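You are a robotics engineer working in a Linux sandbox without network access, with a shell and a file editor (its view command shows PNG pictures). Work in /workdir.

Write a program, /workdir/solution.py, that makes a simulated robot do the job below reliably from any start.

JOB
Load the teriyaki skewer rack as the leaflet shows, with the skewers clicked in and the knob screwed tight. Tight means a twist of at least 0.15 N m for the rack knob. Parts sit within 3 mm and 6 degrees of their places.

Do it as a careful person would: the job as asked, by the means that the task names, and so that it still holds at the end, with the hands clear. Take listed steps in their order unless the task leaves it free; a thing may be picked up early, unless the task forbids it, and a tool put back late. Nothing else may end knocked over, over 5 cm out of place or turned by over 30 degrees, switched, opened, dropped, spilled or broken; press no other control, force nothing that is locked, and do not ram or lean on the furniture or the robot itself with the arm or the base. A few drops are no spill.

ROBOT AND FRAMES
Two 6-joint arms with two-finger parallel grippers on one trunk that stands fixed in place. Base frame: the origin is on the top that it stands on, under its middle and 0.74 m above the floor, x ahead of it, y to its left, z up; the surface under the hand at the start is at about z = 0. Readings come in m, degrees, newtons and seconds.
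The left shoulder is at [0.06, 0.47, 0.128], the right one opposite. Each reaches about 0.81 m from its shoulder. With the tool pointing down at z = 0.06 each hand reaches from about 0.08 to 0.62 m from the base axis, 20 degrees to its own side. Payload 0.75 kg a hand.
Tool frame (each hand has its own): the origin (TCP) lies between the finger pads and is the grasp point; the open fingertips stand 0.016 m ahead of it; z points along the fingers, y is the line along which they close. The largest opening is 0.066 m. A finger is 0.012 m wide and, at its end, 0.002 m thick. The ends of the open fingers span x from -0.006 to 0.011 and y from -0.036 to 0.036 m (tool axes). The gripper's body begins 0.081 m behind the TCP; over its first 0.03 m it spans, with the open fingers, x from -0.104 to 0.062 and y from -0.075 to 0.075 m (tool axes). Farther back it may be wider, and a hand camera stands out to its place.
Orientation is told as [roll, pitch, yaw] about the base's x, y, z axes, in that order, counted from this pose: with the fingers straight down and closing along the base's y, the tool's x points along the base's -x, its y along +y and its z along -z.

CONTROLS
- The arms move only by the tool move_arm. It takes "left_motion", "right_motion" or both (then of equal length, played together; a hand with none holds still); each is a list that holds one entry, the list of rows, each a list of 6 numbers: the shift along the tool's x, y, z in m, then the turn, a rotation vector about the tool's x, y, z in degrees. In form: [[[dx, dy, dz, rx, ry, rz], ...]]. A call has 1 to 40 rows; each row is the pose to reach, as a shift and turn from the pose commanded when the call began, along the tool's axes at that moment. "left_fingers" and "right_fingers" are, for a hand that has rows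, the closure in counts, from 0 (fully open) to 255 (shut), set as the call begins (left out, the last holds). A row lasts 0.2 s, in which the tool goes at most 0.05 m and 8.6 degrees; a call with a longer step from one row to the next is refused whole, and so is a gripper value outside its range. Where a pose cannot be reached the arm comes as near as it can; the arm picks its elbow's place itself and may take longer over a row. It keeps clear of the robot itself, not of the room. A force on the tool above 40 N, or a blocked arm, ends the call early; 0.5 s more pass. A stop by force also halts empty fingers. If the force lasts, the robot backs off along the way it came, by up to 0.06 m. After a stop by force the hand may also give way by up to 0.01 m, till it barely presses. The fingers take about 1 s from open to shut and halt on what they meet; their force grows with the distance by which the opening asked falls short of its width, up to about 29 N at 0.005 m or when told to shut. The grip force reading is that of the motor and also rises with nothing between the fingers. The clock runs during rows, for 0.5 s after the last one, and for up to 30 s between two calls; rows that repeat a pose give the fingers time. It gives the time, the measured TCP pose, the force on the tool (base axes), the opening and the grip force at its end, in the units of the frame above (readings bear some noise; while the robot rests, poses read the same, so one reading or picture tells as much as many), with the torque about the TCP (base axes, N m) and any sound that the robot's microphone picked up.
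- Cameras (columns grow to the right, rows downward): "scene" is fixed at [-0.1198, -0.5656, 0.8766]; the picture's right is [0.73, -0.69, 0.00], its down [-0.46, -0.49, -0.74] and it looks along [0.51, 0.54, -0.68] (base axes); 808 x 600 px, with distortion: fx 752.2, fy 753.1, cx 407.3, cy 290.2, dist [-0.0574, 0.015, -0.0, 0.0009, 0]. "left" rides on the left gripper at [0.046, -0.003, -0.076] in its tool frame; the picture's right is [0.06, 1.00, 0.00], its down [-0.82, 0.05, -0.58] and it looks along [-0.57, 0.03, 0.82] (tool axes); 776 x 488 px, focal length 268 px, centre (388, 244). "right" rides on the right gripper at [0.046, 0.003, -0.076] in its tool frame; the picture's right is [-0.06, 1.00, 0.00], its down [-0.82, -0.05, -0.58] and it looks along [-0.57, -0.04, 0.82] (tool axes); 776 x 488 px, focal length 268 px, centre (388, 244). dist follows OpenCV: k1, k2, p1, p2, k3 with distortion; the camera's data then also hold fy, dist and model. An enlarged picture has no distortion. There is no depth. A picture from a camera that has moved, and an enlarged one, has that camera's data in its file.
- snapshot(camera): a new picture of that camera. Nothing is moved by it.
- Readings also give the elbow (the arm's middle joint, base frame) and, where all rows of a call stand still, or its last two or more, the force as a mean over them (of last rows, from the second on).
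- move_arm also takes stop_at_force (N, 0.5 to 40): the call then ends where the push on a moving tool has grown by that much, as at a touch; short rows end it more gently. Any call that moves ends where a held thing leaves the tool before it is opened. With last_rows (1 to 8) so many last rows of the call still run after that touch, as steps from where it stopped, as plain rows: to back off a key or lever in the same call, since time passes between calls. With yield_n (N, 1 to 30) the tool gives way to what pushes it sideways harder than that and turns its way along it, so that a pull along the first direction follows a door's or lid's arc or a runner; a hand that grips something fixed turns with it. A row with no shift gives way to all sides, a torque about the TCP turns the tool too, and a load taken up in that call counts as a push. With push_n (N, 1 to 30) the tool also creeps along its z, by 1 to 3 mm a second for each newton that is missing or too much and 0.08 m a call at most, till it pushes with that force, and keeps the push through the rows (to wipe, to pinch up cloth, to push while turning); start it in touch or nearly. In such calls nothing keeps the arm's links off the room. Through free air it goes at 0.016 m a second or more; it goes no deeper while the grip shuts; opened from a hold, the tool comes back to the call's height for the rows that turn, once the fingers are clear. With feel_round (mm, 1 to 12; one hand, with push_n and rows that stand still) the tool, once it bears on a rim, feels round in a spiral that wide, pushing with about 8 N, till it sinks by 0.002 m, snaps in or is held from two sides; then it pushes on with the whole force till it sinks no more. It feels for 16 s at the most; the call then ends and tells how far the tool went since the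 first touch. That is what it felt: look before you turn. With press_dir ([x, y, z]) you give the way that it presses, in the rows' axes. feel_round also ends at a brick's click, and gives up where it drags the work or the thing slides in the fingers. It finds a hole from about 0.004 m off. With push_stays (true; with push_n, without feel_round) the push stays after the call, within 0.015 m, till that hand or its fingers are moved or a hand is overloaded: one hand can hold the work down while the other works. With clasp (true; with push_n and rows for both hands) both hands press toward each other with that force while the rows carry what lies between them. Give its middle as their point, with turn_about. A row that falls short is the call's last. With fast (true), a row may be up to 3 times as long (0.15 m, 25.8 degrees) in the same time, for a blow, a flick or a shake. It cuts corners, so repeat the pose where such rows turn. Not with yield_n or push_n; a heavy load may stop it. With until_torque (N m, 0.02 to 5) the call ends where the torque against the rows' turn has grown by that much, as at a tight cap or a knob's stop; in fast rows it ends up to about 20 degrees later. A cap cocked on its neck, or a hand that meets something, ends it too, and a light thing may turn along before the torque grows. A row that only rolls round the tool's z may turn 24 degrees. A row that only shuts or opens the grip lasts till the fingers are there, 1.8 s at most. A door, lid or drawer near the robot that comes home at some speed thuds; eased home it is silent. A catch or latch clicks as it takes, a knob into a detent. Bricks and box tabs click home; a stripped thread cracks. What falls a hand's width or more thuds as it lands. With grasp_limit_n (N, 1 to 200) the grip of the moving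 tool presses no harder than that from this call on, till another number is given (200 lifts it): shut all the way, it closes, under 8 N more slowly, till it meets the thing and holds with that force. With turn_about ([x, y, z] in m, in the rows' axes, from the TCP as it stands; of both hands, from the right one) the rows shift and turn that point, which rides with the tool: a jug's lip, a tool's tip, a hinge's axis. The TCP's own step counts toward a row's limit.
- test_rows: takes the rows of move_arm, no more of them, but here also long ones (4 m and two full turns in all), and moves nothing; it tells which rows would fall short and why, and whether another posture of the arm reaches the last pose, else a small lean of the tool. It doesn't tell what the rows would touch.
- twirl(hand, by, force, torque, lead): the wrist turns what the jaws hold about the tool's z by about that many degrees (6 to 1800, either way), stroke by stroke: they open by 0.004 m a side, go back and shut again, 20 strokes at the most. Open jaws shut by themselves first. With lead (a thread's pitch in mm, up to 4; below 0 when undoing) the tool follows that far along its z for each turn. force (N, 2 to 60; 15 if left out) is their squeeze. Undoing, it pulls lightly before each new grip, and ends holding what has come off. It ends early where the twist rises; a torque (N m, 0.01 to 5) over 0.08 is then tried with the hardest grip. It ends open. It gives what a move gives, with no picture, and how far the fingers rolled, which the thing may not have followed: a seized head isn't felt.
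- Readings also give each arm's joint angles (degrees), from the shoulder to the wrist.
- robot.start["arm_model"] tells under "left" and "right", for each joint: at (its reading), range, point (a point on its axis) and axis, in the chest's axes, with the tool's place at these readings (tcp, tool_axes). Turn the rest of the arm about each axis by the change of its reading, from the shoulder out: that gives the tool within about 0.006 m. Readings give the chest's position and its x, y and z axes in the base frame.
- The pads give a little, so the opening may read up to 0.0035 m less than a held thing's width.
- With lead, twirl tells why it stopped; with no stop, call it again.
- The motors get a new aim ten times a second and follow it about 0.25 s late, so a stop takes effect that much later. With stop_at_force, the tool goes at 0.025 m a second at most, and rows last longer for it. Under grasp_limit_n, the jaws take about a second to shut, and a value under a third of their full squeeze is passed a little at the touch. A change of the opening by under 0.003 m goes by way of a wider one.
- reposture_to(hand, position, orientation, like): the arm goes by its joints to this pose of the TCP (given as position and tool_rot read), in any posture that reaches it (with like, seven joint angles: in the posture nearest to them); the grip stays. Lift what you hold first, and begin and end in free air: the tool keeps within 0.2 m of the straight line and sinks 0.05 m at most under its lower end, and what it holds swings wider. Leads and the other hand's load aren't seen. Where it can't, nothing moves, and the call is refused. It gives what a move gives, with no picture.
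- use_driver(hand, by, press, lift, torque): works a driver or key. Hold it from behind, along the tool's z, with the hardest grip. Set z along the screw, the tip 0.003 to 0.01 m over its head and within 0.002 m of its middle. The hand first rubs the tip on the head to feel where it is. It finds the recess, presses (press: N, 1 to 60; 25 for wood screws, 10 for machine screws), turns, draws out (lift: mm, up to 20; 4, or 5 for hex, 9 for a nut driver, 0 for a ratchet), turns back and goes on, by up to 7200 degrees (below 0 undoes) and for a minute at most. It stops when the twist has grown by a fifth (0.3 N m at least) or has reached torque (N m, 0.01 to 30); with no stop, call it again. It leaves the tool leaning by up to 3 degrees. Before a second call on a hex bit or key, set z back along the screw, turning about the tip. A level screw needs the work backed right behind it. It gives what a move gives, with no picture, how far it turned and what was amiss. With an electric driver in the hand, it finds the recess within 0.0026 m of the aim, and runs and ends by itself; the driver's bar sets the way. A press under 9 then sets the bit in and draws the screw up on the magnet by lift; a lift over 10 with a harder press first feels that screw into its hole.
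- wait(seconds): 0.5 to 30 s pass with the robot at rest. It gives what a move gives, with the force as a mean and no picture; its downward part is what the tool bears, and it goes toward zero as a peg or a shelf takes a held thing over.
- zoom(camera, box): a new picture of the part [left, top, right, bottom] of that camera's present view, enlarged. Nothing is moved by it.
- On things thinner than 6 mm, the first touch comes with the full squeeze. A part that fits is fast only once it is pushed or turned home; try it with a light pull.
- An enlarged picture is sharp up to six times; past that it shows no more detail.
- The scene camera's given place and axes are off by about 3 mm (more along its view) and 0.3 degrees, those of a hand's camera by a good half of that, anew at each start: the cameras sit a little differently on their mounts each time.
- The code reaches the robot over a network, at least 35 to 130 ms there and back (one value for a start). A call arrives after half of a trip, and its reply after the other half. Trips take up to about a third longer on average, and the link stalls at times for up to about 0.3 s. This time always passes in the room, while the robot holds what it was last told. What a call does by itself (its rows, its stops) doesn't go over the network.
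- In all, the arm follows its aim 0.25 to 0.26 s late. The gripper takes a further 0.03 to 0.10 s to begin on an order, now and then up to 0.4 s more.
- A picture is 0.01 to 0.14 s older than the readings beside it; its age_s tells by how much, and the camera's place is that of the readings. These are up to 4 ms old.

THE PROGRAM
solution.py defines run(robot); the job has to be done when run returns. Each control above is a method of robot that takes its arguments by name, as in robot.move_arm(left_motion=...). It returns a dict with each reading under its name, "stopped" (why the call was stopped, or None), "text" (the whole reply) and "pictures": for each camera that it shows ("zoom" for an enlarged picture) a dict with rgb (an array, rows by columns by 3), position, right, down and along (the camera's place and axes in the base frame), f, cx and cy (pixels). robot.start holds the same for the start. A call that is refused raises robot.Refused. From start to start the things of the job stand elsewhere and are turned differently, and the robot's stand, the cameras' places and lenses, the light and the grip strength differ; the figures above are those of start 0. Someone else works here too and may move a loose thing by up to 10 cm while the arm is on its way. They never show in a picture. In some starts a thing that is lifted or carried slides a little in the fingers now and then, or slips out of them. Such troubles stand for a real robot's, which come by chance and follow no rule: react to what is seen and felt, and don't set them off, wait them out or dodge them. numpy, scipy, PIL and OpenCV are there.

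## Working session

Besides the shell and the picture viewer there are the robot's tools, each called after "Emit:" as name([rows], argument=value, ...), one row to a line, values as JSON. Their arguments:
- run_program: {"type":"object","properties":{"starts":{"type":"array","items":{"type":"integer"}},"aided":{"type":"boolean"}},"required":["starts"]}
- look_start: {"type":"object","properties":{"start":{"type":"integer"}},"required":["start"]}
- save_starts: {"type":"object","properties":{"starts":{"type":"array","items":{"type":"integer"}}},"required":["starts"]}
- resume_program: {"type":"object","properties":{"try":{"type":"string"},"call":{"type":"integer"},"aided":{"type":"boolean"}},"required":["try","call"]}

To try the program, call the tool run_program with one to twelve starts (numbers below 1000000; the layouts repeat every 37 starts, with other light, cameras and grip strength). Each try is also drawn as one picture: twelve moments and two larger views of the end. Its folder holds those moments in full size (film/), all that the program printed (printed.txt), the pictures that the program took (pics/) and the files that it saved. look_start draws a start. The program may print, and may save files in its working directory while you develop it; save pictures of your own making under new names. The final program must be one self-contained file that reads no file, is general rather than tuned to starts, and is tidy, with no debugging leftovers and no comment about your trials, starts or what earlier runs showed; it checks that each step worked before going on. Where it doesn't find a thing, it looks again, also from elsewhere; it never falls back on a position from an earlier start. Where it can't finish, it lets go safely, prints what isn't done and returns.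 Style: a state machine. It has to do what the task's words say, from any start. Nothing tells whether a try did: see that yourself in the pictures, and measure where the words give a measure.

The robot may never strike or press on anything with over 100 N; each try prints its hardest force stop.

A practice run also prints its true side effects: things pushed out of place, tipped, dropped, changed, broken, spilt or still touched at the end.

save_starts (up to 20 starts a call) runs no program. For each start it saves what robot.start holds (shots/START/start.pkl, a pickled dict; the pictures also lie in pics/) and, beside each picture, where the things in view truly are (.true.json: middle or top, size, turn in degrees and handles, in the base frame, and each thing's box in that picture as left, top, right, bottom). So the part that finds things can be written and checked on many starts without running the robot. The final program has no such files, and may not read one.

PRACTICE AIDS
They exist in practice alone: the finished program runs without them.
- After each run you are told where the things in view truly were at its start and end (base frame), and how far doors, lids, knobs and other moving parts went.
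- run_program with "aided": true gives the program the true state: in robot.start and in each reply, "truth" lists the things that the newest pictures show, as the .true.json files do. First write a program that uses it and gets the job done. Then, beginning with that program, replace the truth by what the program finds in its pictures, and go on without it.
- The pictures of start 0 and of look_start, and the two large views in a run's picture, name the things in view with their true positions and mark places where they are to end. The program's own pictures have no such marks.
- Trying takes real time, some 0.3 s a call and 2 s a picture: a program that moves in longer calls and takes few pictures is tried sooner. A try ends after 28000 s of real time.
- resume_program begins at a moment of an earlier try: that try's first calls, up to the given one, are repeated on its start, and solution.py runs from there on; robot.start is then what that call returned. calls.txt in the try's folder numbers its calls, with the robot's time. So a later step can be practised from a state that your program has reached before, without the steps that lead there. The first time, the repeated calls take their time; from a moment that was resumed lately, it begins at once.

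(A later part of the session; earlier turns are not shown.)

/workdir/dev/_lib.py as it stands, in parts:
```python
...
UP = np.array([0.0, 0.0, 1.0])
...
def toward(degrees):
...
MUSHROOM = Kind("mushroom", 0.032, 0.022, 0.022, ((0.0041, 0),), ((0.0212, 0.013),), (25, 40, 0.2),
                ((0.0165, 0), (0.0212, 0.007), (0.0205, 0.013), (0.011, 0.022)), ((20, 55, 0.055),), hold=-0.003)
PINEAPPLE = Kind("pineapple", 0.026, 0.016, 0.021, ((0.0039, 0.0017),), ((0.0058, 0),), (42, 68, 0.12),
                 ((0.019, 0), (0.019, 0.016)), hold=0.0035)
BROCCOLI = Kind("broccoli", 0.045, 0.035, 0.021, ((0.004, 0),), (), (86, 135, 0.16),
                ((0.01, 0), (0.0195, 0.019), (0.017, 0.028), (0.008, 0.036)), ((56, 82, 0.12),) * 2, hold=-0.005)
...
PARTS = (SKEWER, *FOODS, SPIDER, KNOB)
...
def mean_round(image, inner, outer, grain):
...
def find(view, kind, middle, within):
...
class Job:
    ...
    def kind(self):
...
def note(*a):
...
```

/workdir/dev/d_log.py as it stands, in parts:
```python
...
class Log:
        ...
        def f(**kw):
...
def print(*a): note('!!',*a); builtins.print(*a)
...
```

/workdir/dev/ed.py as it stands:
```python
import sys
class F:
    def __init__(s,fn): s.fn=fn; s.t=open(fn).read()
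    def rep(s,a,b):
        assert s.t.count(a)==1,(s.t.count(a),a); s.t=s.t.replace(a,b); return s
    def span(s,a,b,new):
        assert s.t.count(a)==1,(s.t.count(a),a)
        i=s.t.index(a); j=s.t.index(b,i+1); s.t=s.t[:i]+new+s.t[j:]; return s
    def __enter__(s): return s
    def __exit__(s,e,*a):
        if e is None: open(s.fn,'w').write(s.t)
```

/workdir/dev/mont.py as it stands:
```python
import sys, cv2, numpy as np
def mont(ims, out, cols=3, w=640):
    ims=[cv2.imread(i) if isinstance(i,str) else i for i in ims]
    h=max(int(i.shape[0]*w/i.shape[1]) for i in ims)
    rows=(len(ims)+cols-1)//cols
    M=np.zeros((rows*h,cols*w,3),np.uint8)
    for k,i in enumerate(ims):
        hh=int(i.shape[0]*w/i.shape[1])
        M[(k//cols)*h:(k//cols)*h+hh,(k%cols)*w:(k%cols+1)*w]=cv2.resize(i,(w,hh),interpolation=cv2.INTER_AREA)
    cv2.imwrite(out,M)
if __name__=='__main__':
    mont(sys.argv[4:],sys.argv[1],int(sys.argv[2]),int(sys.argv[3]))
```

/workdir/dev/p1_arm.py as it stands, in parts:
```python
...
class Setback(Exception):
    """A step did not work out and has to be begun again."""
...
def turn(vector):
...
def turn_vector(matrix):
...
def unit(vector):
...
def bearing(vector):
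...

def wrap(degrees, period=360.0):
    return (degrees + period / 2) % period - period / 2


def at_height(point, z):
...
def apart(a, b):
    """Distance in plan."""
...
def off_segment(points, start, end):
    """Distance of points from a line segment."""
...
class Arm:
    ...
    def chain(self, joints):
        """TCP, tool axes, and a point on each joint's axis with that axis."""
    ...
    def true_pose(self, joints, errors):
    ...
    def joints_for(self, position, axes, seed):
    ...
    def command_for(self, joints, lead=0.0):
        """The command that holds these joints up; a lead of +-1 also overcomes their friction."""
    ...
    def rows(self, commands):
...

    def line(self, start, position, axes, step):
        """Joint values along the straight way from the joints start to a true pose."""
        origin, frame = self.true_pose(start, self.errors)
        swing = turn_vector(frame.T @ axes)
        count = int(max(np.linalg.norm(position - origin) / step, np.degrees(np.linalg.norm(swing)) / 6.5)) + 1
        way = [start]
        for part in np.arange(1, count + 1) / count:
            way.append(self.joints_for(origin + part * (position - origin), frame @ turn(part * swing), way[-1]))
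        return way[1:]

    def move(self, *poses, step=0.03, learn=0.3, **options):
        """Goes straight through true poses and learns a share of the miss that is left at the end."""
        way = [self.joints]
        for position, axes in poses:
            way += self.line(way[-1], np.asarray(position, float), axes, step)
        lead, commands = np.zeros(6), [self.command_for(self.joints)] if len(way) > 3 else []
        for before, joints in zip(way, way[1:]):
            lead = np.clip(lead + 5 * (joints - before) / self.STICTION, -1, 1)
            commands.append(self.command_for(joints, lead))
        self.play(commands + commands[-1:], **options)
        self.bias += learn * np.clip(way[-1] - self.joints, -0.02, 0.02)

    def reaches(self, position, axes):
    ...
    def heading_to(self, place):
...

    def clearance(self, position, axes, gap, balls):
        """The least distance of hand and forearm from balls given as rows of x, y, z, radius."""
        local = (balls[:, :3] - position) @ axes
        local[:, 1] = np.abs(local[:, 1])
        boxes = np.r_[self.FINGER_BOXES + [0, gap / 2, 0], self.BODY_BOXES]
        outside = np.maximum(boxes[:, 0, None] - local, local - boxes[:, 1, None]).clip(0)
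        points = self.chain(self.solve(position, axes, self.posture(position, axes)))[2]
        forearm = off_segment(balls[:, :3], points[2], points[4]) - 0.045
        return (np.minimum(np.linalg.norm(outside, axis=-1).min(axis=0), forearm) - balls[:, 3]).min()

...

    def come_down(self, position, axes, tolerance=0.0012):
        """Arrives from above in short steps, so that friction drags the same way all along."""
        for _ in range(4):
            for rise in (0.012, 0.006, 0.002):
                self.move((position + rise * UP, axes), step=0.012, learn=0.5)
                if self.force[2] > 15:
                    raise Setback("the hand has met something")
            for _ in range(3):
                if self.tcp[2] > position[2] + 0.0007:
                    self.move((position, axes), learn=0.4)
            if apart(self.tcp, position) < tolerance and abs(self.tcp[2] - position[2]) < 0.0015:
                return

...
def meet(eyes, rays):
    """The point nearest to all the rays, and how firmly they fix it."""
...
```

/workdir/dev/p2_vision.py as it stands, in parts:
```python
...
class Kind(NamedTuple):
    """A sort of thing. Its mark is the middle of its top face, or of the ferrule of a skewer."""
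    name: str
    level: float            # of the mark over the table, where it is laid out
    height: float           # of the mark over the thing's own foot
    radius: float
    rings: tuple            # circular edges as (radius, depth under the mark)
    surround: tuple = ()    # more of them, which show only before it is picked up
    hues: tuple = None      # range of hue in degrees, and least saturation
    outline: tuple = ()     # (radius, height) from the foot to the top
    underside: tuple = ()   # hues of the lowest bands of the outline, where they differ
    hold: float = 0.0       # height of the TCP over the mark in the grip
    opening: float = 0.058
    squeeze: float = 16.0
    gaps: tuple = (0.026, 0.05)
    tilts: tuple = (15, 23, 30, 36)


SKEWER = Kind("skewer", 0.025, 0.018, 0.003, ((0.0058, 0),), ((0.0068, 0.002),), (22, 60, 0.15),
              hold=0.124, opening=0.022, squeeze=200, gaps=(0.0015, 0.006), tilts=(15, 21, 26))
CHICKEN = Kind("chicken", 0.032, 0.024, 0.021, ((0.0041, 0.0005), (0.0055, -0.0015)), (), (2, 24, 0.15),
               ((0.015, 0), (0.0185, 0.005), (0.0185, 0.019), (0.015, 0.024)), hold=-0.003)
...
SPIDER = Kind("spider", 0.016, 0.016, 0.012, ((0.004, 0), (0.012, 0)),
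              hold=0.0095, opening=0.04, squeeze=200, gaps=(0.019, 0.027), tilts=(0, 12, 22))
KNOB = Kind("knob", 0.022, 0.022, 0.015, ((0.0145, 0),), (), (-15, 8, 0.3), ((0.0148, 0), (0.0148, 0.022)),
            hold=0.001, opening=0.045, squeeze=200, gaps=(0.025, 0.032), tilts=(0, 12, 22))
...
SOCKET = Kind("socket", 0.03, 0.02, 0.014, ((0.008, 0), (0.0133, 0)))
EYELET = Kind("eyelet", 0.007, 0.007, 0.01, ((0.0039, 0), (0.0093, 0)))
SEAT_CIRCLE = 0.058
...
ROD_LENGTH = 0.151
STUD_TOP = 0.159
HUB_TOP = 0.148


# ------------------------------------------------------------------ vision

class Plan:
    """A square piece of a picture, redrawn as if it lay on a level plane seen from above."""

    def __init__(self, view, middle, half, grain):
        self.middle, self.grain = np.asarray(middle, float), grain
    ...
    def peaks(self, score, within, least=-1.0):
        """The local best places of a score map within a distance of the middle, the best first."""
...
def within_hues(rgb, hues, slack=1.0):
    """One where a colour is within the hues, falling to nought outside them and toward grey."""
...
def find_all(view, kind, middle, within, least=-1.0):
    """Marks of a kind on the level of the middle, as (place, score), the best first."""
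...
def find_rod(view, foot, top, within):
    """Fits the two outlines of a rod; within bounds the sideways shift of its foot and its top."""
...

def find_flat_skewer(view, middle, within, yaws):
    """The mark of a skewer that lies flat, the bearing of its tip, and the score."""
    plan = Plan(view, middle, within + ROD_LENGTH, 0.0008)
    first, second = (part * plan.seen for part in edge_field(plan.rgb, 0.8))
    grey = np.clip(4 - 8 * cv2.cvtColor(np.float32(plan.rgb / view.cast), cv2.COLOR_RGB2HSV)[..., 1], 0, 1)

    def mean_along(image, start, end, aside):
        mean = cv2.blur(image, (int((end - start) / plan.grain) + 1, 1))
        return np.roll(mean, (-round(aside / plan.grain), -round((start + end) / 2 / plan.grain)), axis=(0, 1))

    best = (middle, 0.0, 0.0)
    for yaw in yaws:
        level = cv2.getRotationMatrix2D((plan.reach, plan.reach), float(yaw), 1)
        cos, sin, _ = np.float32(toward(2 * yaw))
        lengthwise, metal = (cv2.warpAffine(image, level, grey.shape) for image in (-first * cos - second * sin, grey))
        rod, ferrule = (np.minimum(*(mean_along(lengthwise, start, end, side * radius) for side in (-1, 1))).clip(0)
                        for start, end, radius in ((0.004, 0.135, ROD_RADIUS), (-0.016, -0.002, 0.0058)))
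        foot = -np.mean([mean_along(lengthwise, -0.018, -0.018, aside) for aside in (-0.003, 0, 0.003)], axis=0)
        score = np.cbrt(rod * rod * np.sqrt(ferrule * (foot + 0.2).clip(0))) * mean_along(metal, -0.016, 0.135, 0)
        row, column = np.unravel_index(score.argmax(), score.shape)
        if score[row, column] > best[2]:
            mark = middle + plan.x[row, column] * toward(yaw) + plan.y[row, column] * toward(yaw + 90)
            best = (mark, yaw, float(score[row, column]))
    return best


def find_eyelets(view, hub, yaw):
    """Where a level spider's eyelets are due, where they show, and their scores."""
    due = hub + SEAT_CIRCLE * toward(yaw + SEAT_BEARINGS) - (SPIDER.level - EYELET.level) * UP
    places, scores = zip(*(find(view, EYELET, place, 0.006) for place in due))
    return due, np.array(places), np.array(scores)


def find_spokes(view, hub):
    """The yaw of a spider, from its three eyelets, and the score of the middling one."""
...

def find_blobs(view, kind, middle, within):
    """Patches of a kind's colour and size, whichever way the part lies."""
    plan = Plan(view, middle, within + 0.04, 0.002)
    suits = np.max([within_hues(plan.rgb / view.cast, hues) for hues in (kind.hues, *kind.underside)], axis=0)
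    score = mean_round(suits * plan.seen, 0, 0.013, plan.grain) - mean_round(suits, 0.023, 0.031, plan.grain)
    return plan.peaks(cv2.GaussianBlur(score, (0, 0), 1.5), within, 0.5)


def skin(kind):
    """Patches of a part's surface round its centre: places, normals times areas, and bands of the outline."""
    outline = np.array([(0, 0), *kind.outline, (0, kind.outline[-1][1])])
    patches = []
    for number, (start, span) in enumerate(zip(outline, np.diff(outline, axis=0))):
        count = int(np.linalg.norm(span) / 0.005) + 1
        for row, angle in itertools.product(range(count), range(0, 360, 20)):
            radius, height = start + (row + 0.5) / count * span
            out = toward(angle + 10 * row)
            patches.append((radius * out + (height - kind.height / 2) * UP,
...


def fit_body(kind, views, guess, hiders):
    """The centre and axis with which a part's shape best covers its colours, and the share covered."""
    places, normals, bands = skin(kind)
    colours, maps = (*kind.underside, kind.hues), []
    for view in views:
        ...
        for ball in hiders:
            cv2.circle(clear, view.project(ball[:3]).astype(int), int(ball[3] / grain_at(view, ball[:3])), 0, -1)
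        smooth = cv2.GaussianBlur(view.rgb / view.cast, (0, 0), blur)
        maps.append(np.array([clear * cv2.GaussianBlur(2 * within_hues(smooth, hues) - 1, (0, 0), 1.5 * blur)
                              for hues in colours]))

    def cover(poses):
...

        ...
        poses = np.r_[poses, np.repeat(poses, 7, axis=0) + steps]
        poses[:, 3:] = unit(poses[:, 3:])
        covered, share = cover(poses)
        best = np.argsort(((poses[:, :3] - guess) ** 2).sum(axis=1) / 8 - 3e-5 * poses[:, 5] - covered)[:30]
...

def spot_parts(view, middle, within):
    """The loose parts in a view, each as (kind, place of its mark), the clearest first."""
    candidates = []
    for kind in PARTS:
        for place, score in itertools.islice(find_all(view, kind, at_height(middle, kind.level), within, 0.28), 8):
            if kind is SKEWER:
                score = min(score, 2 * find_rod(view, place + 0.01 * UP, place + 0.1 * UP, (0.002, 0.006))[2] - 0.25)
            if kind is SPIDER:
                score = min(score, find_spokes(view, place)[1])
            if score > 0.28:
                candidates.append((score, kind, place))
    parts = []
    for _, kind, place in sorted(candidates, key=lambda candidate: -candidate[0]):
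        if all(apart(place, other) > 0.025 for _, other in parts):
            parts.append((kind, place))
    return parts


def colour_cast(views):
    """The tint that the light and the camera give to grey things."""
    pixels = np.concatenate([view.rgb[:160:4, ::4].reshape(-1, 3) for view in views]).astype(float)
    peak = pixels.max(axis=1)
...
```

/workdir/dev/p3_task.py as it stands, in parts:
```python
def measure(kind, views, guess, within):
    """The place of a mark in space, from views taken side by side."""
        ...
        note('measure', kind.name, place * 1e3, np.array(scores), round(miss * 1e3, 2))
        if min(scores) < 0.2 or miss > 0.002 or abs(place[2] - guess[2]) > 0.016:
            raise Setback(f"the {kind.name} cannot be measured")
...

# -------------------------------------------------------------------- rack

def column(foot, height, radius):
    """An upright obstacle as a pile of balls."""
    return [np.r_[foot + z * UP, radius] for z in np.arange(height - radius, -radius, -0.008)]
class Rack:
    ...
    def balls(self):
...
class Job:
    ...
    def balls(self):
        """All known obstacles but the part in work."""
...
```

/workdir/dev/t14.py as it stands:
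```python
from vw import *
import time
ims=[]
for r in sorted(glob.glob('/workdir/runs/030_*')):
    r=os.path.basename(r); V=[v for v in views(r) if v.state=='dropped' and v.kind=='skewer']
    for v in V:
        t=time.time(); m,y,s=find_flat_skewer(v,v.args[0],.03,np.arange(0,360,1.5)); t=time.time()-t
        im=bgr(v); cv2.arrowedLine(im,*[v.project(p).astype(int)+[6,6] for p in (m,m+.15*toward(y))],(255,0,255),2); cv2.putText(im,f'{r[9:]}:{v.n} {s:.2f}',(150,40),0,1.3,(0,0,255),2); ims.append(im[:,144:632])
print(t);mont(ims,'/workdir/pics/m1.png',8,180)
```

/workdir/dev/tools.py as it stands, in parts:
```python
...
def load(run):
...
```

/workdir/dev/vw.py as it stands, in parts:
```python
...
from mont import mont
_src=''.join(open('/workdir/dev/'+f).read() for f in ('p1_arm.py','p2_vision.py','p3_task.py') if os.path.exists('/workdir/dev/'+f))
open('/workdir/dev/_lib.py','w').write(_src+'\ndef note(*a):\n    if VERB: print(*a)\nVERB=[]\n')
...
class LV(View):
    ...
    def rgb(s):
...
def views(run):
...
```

View /workdir/pics/m1.png

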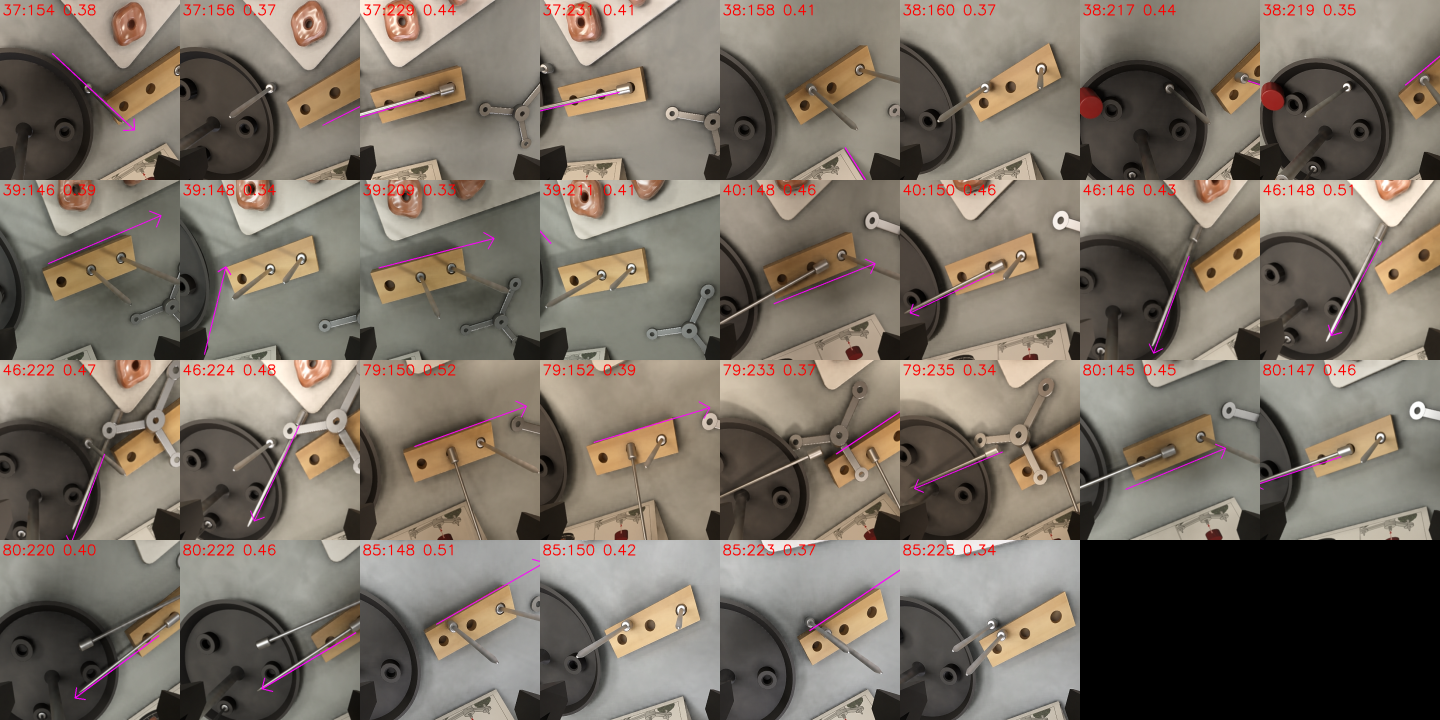

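```bash
cd /workdir/dev && python - <<'E'
from ed import F
with F('p2_vision.py') as f:
    f.span('def find_flat_skewer','def find_eyelets','''def find_flat_skewer(view, middle, within, yaws):
    """The mark of a skewer that lies flat, the bearing of its tip, and the score."""
    plan = Plan(view, middle, within + ROD_LENGTH, 0.001)
    shades, best = np.float32(np.sqrt(plan.rgb + 10)), (middle, 0.0, 0.0)

    def stripe(image, inner, outer):
        """High where a stripe along the rows stands out from a ground that is alike on both its sides."""
        a, b, c, d = (np.roll(image, rows, axis=0) for rows in (-outer, -inner, inner, outer))
        one, other, ground = (cv2.transform(cv2.absdiff(*pair), np.ones((1, 3))) for pair in ((a, b), (c, d), (a, d)))
        return (np.minimum(one, other) - ground) / (np.minimum(one, other) + ground + 1.5)

    for yaw in yaws:
        level = cv2.getRotationMatrix2D((plan.reach, plan.reach), float(yaw), 1)
        image = cv2.warpAffine(shades, level, plan.x.shape)
        rod = cv2.dilate(stripe(image, 0, 5), np.ones((3, 1))).clip(0)
        rod = np.roll(cv2.blur(rod * cv2.warpAffine(np.float32(plan.seen), level, rod.shape), (141, 1)), -72, axis=1)
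        ferrule = stripe(image, 4, 8).clip(0)
        ferrule = np.roll(2 * cv2.blur(ferrule, (17, 1)) - 2 * cv2.blur(ferrule, (35, 1)), 9, axis=1)
        score = rod * np.sqrt(ferrule.clip(0)) * (np.hypot(plan.x, plan.y) < within)
        cell = np.unravel_index(score.argmax(), score.shape)
        if score[cell] > best[2]:
            best = (middle + plan.x[cell] * toward(yaw) + plan.y[cell] * toward(yaw + 90), yaw, float(score[cell]))
    return best


''')
    f.rep('''        maps.append(np.array([clear * cv2.GaussianBlur(2 * within_hues(smooth, hues) - 1, (0, 0), 1.5 * blur)
                              for hues in colours]))
''','''        body = within_hues(smooth, kind.hues)
        layers = [within_hues(smooth, hues) * (1 - body) for hues in kind.underside] + [body]
        maps.append(np.array([clear * cv2.GaussianBlur(2 * layer - 1, (0, 0), 1.5 * blur) for layer in layers]))
''')
    f.rep('colours, maps = (*kind.underside, kind.hues), []','maps = []')
E
sed -i 's/v.args\[0\],.03,/v.args[0],.09,/' t14.py; python t14.py; python - <<'E'
from vw import *
C=pickle.load(open('fallen.pkl','rb')); ims=[];seen=set()
for r,i,name,c,tilt in C:
    if name=='chicken' and r not in seen and c[1]>.24:
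        seen.add(r); v=views(r)[i]; p=Plan(v,c+[0,.03,0],.08,.001); h=cv2.cvtColor(np.float32(p.rgb/v.cast),cv2.COLOR_RGB2HSV)
        m=(h[...,2]>np.percentile(h[...,2],75));print(r,np.median(h[m],axis=0))
        ims+=[np.uint8(p.rgb[...,::-1]),np.uint8(np.dstack([within_hues(p.rgb/v.cast,CHICKEN.hues)]*3)*255)]
mont(ims,'/workdir/pics/m2.png',8,150)
E
```

```text
3.8452985286712646
030_start37 [307.2    0.02 188.52]
030_start38 [  8.77   0.05 176.72]
030_start39 [ 15.77   0.05 166.88]
030_start40 [ 19.76   0.03 160.86]
030_start46 [ 17.57   0.05 194.88]
030_start79 [225.41   0.04 226.97]
030_start80 [ 12.44   0.04 171.09]
030_start85 [252.26   0.03 212.11]
```

View /workdir/pics/m1.png

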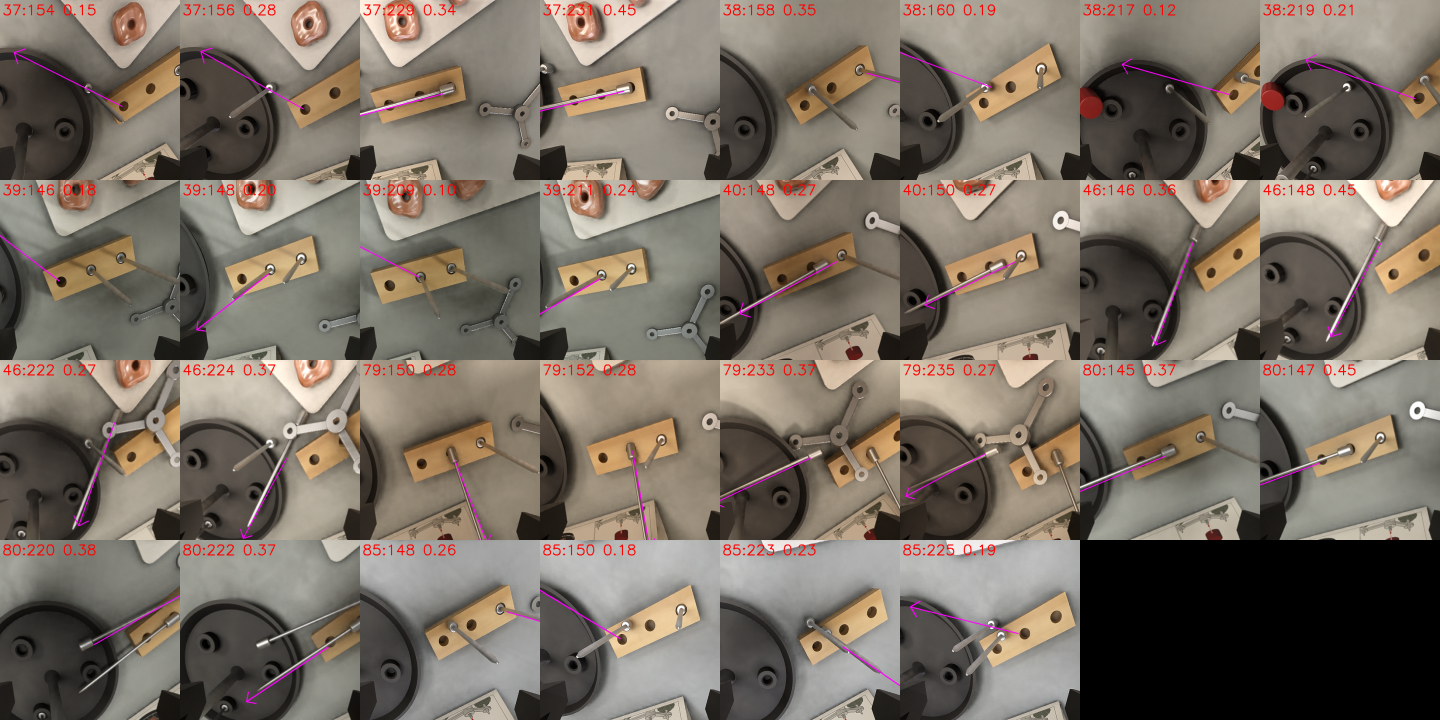

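View /workdir/pics/m2.png

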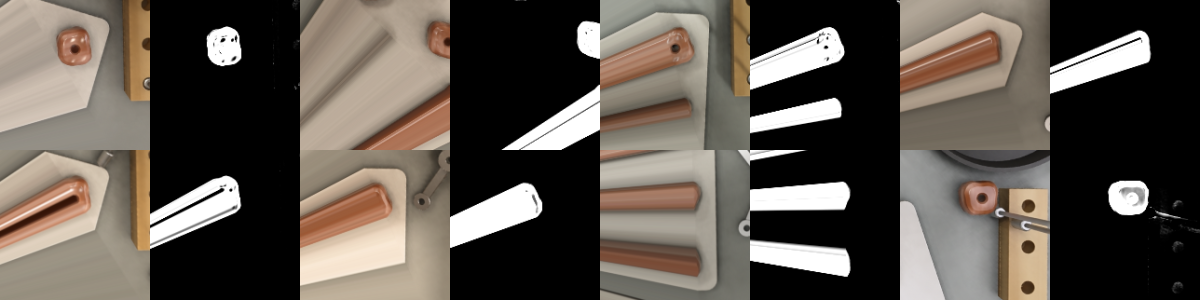

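```bash
cd /workdir/dev; grep -h "\] grasp" ../runs/02[349]*/out.txt | awk '{print $3,$(NF-1)}' | sort | uniq -c; python - <<'E'
from vw import *
K={k.name:k for k in PARTS}; P={};N={}
for r in ['029_start1','029_start3','029_start121','029_start41']:
    for v in views(r):
        if v.by=='check_pile':
            k=K[v.kind]; m=v.args[0]
            f=lambda k,m:(round(find(v,k,m,.006)[1],2),round(float(mean_round(within_hues((p:=Plan(v,m,.02,.001)).rgb/v.cast,k.hues),.007,.014,.001)[p.reach,p.reach]),2))
            P.setdefault(k.name,[]).append(f(k,m))
            nx={'chicken':MUSHROOM if m[2]<.08 else PINEAPPLE,'mushroom':CHICKEN,'pineapple':BROCCOLI}.get(k.name)
            if nx: N.setdefault(nx.name,[]).append(f(nx,m+nx.height*UP))
            del v._rgb
for k in P: print(k,'pos',np.percentile(P[k],[0,10,50],axis=0).T,'neg',np.percentile(N[k],[50,100],axis=0).T)
E
```

```text
      8 left 0
    101 left 15
      9 left 23
      4 left 30
      2 left 36
     15 right 15
chicken pos [[0.37 0.38 0.42]
 [0.66 0.77 0.89]] neg [[0.06 0.08]
 [0.07 0.09]]
mushroom pos [[0.32 0.33 0.36]
 [0.94 0.94 0.96]] neg [[0.04 0.09]
 [0.01 0.05]]
pineapple pos [[0.37 0.38 0.41]
 [0.48 0.82 0.96]] neg [[0. 0.]
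 [0. 0.]]
broccoli pos [[0.53 0.53 0.55]
 [0.84 0.86 0.92]] neg [[0. 0.]
 [0. 0.]]
```

```bash
cd /workdir/dev && python - <<'E'
from ed import F
with F('p1_arm.py') as f:
    f.span('    def line(','        lead, commands =','''    def way(self, poses, step=0.03):
        """Joint values from here along straight lines through true poses."""
        way = [self.joints]
        for position, axes in poses:
            origin, frame = self.true_pose(way[-1], self.errors)
            swing = turn_vector(frame.T @ axes)
            count = int(max(np.linalg.norm(position - origin) / step, np.degrees(np.linalg.norm(swing)) / 6.5)) + 1
            for part in np.arange(1, count + 1) / count:
                way.append(self.joints_for(origin + part * (position - origin), frame @ turn(part * swing), way[-1]))
        return way

    def move(self, *poses, step=0.03, learn=0.3, **options):
        """Goes through true poses and learns a share of the miss that is left at the end."""
        way = self.way(poses, step)
''')
    f.span('    def clearance(','    def come_down','''    def has_room(self, position, axes, gap, balls, margin=0.003):
        """Whether the hand is clear of balls given as rows of x, y, z, radius."""
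        local = (balls[:, :3] - position) @ axes
        local[:, 1] = np.abs(local[:, 1])
        boxes = np.r_[self.FINGER_BOXES + [0, gap / 2, 0], self.BODY_BOXES]
        outside = np.maximum(boxes[:, 0, None] - local, local - boxes[:, 1, None]).clip(0)
        return (np.linalg.norm(outside, axis=-1) - balls[:, 3]).min() > margin

    def least_height(self, axes):
        """How low the TCP can go before the gripper's body comes near to the table or a plate."""
        return 0.016 - (self.BODY_BOXES * axes[2]).min(axis=1).sum(axis=1).min()

    def can_take(self, poses, gap, balls):
        """Whether the arm can go through the poses, clear of the balls, of the wrist's lock and of the robot."""
        if not all(self.reaches(*pose) and self.has_room(*pose, gap, balls) for pose in poses):
            return False
        position, axes = poses[-1]
        way = self.way(poses + [(position - 0.006 * UP - 0.002 * toward(self.heading_to(position)), axes)])
        for joints in way[len(self.way(poses[:1])):-1]:
            points = self.chain(joints)[2]
            if (joints[4] < 0.25 or np.abs(joints[[3, 5]]).max() > 2.95
                    or (off_segment(balls[:, :3], points[2], points[4]) - balls[:, 3]).min() < 0.045
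                    or not self.has_room(*self.true_pose(joints, self.errors), gap, balls, 0.001)):
                return False
        commands = [self.command_for(joints) for joints in way[::-1 - len(way) // 41][::-1]]
        return self.side + " hand would fall short" not in self.robot.test_rows(**self.rows(commands))

''')
    f.rep('''def wrap(degrees''','''def tilt_of(axes):
    return np.degrees(np.arctan2(-axes[2, 0], -axes[2, 2]))


def wrap(degrees''')
with F('p2_vision.py') as f:
    f.rep('tilts: tuple = (15, 23, 30, 36)','tilts: tuple = (15, 23, 30)')
    f.rep('''HUB_TOP = 0.148
''','''HUB_TOP = 0.148


class Sighting(NamedTuple):
    kind: Kind
    mark: np.ndarray
    yaw: float = 0.0
    fallen: bool = False
''')
    f.rep('''EYELET = Kind''','''KNOB_HOLE = Kind("hole", 0.022, 0.022, 0.004, ((0.0038, 0),))
EYELET = Kind''')
    f.span('''        rod = cv2.dilate(stripe''','''        cell =''','''        rod = cv2.dilate(stripe(image, 0, 5), np.ones((3, 1))).clip(0)
        rod = cv2.blur(rod * cv2.warpAffine(np.float32(plan.seen), level, rod.shape), (71, 1))
        rod = np.sqrt((np.roll(rod, -37, axis=1) * np.roll(rod, -107, axis=1)).clip(0))
        ferrule = stripe(image, 4, 8).clip(0)
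        ferrule = np.roll(2 * cv2.blur(ferrule, (17, 1)) - 2 * cv2.blur(ferrule, (35, 1)), 9, axis=1)
        may_stand = np.abs(plan.y - (view.eye - middle) @ toward(yaw + 90)) < 0.012
        score = rod * np.sqrt(ferrule.clip(0)) * ~may_stand * (np.hypot(plan.x, plan.y) < within)
''')
    f.span('def find_blobs','def skin','''def colour_layers(kind, rgb):
    """Where the colours of a kind's underside show, band by band, and last where that of the rest shows."""
    rest = within_hues(rgb, kind.hues)
    return [within_hues(rgb, hues) * (1 - rest) for hues in kind.underside] + [rest]


def find_blobs(view, kind, middle, within):
    """Patches of a kind's colour and size. A mushroom's cap is left out, for wood looks the same."""
    plan = Plan(view, middle, within + 0.04, 0.002)
    suits = np.max(colour_layers(kind, plan.rgb / view.cast)[:1 if kind is MUSHROOM else None], axis=0)
    score = mean_round(suits * plan.seen, 0, 0.013, plan.grain) - mean_round(suits, 0.023, 0.031, plan.grain)
    return plan.peaks(cv2.GaussianBlur(score, (0, 0), 1.5), within, 0.5)


''')
    f.span('''        smooth = cv2.GaussianBlur(view.rgb / view.cast, (0, 0), blur)''','''        maps.append(''','''        layers = colour_layers(kind, cv2.GaussianBlur(view.rgb / view.cast, (0, 0), blur))
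''')
    f.rep('''        poses[:, 3:] = unit(poses[:, 3:])
''','''        poses[:, 2], poses[:, 3:] = poses[:, 2].clip(0.004, 0.05), unit(poses[:, 3:])
''')
    f.span('def spot_parts','def colour_cast','''def spot_parts(view, middle, within):
    """The loose parts in a view, the clearest first."""
    candidates = []
    for kind in PARTS:
        for place, score in itertools.islice(find_all(view, kind, at_height(middle, kind.level), within, 0.28), 8):
            yaw, support = find_spokes(view, place) if kind is SPIDER else (0.0, 1.0)
            if kind is SKEWER:
                support = 2 * find_rod(view, place + 0.01 * UP, place + 0.1 * UP, (0.002, 0.006))[2] - 0.25
            if support > 0.28:
                candidates.append((min(score, support), Sighting(kind, place, yaw)))
        if kind.outline:
            candidates += [(score - 1, Sighting(kind, place + kind.height / 2 * UP, fallen=True))
                           for place, score in find_blobs(view, kind, at_height(middle, 0.022), within)]
    parts = []
    for _, part in sorted(candidates, key=lambda candidate: -candidate[0]):
        if all(apart(part.mark, other.mark) > 0.025 for other in parts):
            parts.append(part)
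    return parts


''')
with F('p3_task.py') as f:
    f.rep('> 0.016:','> 0.022:')
    f.rep('''

# -------------------------------------------------------------------- rack
''','''

def stance(kind, views, guess, hiders):
    """The mark and the axis of a compact part, whichever way it lies."""
    centre, axis, share = guess - kind.height / 2 * UP, UP, 0.0
    if kind.outline:
        centre, axis, share = fit_body(kind, views, centre, hiders)
        note('fit', centre * 1e3, 'tilt', round(np.degrees(np.arccos(axis[2]))), round(bearing(axis)), round(share, 2))
    if axis[2] > 0.65 or share < 0.35:
        try:
            mark = measure(kind, views[:2], guess, 0.016)
            overturned = kind is KNOB and find(views[0], KNOB_HOLE, mark, 0.002)[1] > 0.25
            return (mark - kind.height * UP, -UP) if overturned else (mark, UP)
        except Setback:
            if share < 0.35:
                raise
    return centre + kind.height / 2 * axis, axis


def flat_stance(views, part):
    """The mark and the axis of a skewer that lies flat, from views on either side of it."""
    ends = []
    for view in views:
        mark, yaw, score = find_flat_skewer(view, part.mark, 0.025, part.yaw + np.arange(-9, 9.1, 0.75))
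        note('flat', mark * 1e3, yaw, score)
        if score < 0.15:
            raise Setback("the skewer cannot be measured")
        ends.append([mark, mark + SKEWER.hold * toward(yaw)])
    eyes = np.array([view.eye for view in views])
    mark, top = (meet(eyes, unit(places - eyes))[0] for places in np.swapaxes(ends, 0, 1))
    return mark, unit(top - mark)


# -------------------------------------------------------------------- rack
''')
E
cat > t15.py <<'E'
from vw import *
K={k.name:k for k in PARTS}; R={}
for r in ['029_start1','029_start3','029_start121','029_start41','029_start7']+['030_start%d'%i for i in(37,38,39,40,46,79,80,85)]:
    V=[v for v in views(r) if v.by=='approach']
    for a,b in zip(V,V[1:]):
        k=K[a.kind]
        if b.n==a.n+2 and k.outline:
            c,ax,s=fit_body(k,[a,b],a.args[0]-k.height/2*UP,[]); t=round(np.degrees(np.arccos(ax[2])))
            R.setdefault(k.name,[]).append((t,s))
            if t>42: print(r,a.n,k.name,t,round(s,2))
            if k is KNOB: R.setdefault('hole',[]).append((0,find(a,KNOB_HOLE,measure(k,[a,b],a.args[0],.014),.002)[1]))
            del a._rgb,b._rgb
for k in R: print(k,len(R[k]),np.percentile(R[k],[0,10,50,90,100],axis=0).T.round(2).tolist())
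E
python t15.py
```

```text
029_start3 1140 broccoli 77 0.8
029_start121 213 chicken 51 0.63
029_start121 396 chicken 44 0.6
029_start121 879 pineapple 52 0.45
030_start46 256 broccoli 43 0.73
chicken 46 [[1.0, 3.0, 5.5, 12.5, 51.0], [0.52, 0.69, 0.89, 0.92, 0.93]]
mushroom 35 [[17.0, 18.0, 25.0, 35.0, 37.0], [0.91, 0.94, 0.99, 1.0, 1.0]]
pineapple 29 [[16.0, 23.0, 29.0, 37.2, 52.0], [0.45, 0.68, 0.79, 0.84, 0.87]]
broccoli 20 [[16.0, 18.9, 22.5, 34.0, 77.0], [0.44, 0.64, 0.7, 0.75, 0.8]]
knob 12 [[6.0, 8.0, 10.0, 12.9, 14.0], [0.74, 0.78, 0.85, 0.89, 0.9]]
hole 12 [[0.0, 0.0, 0.0, 0.0, 0.0], [-0.02, 0.0, 0.04, 0.08, 0.08]]
```

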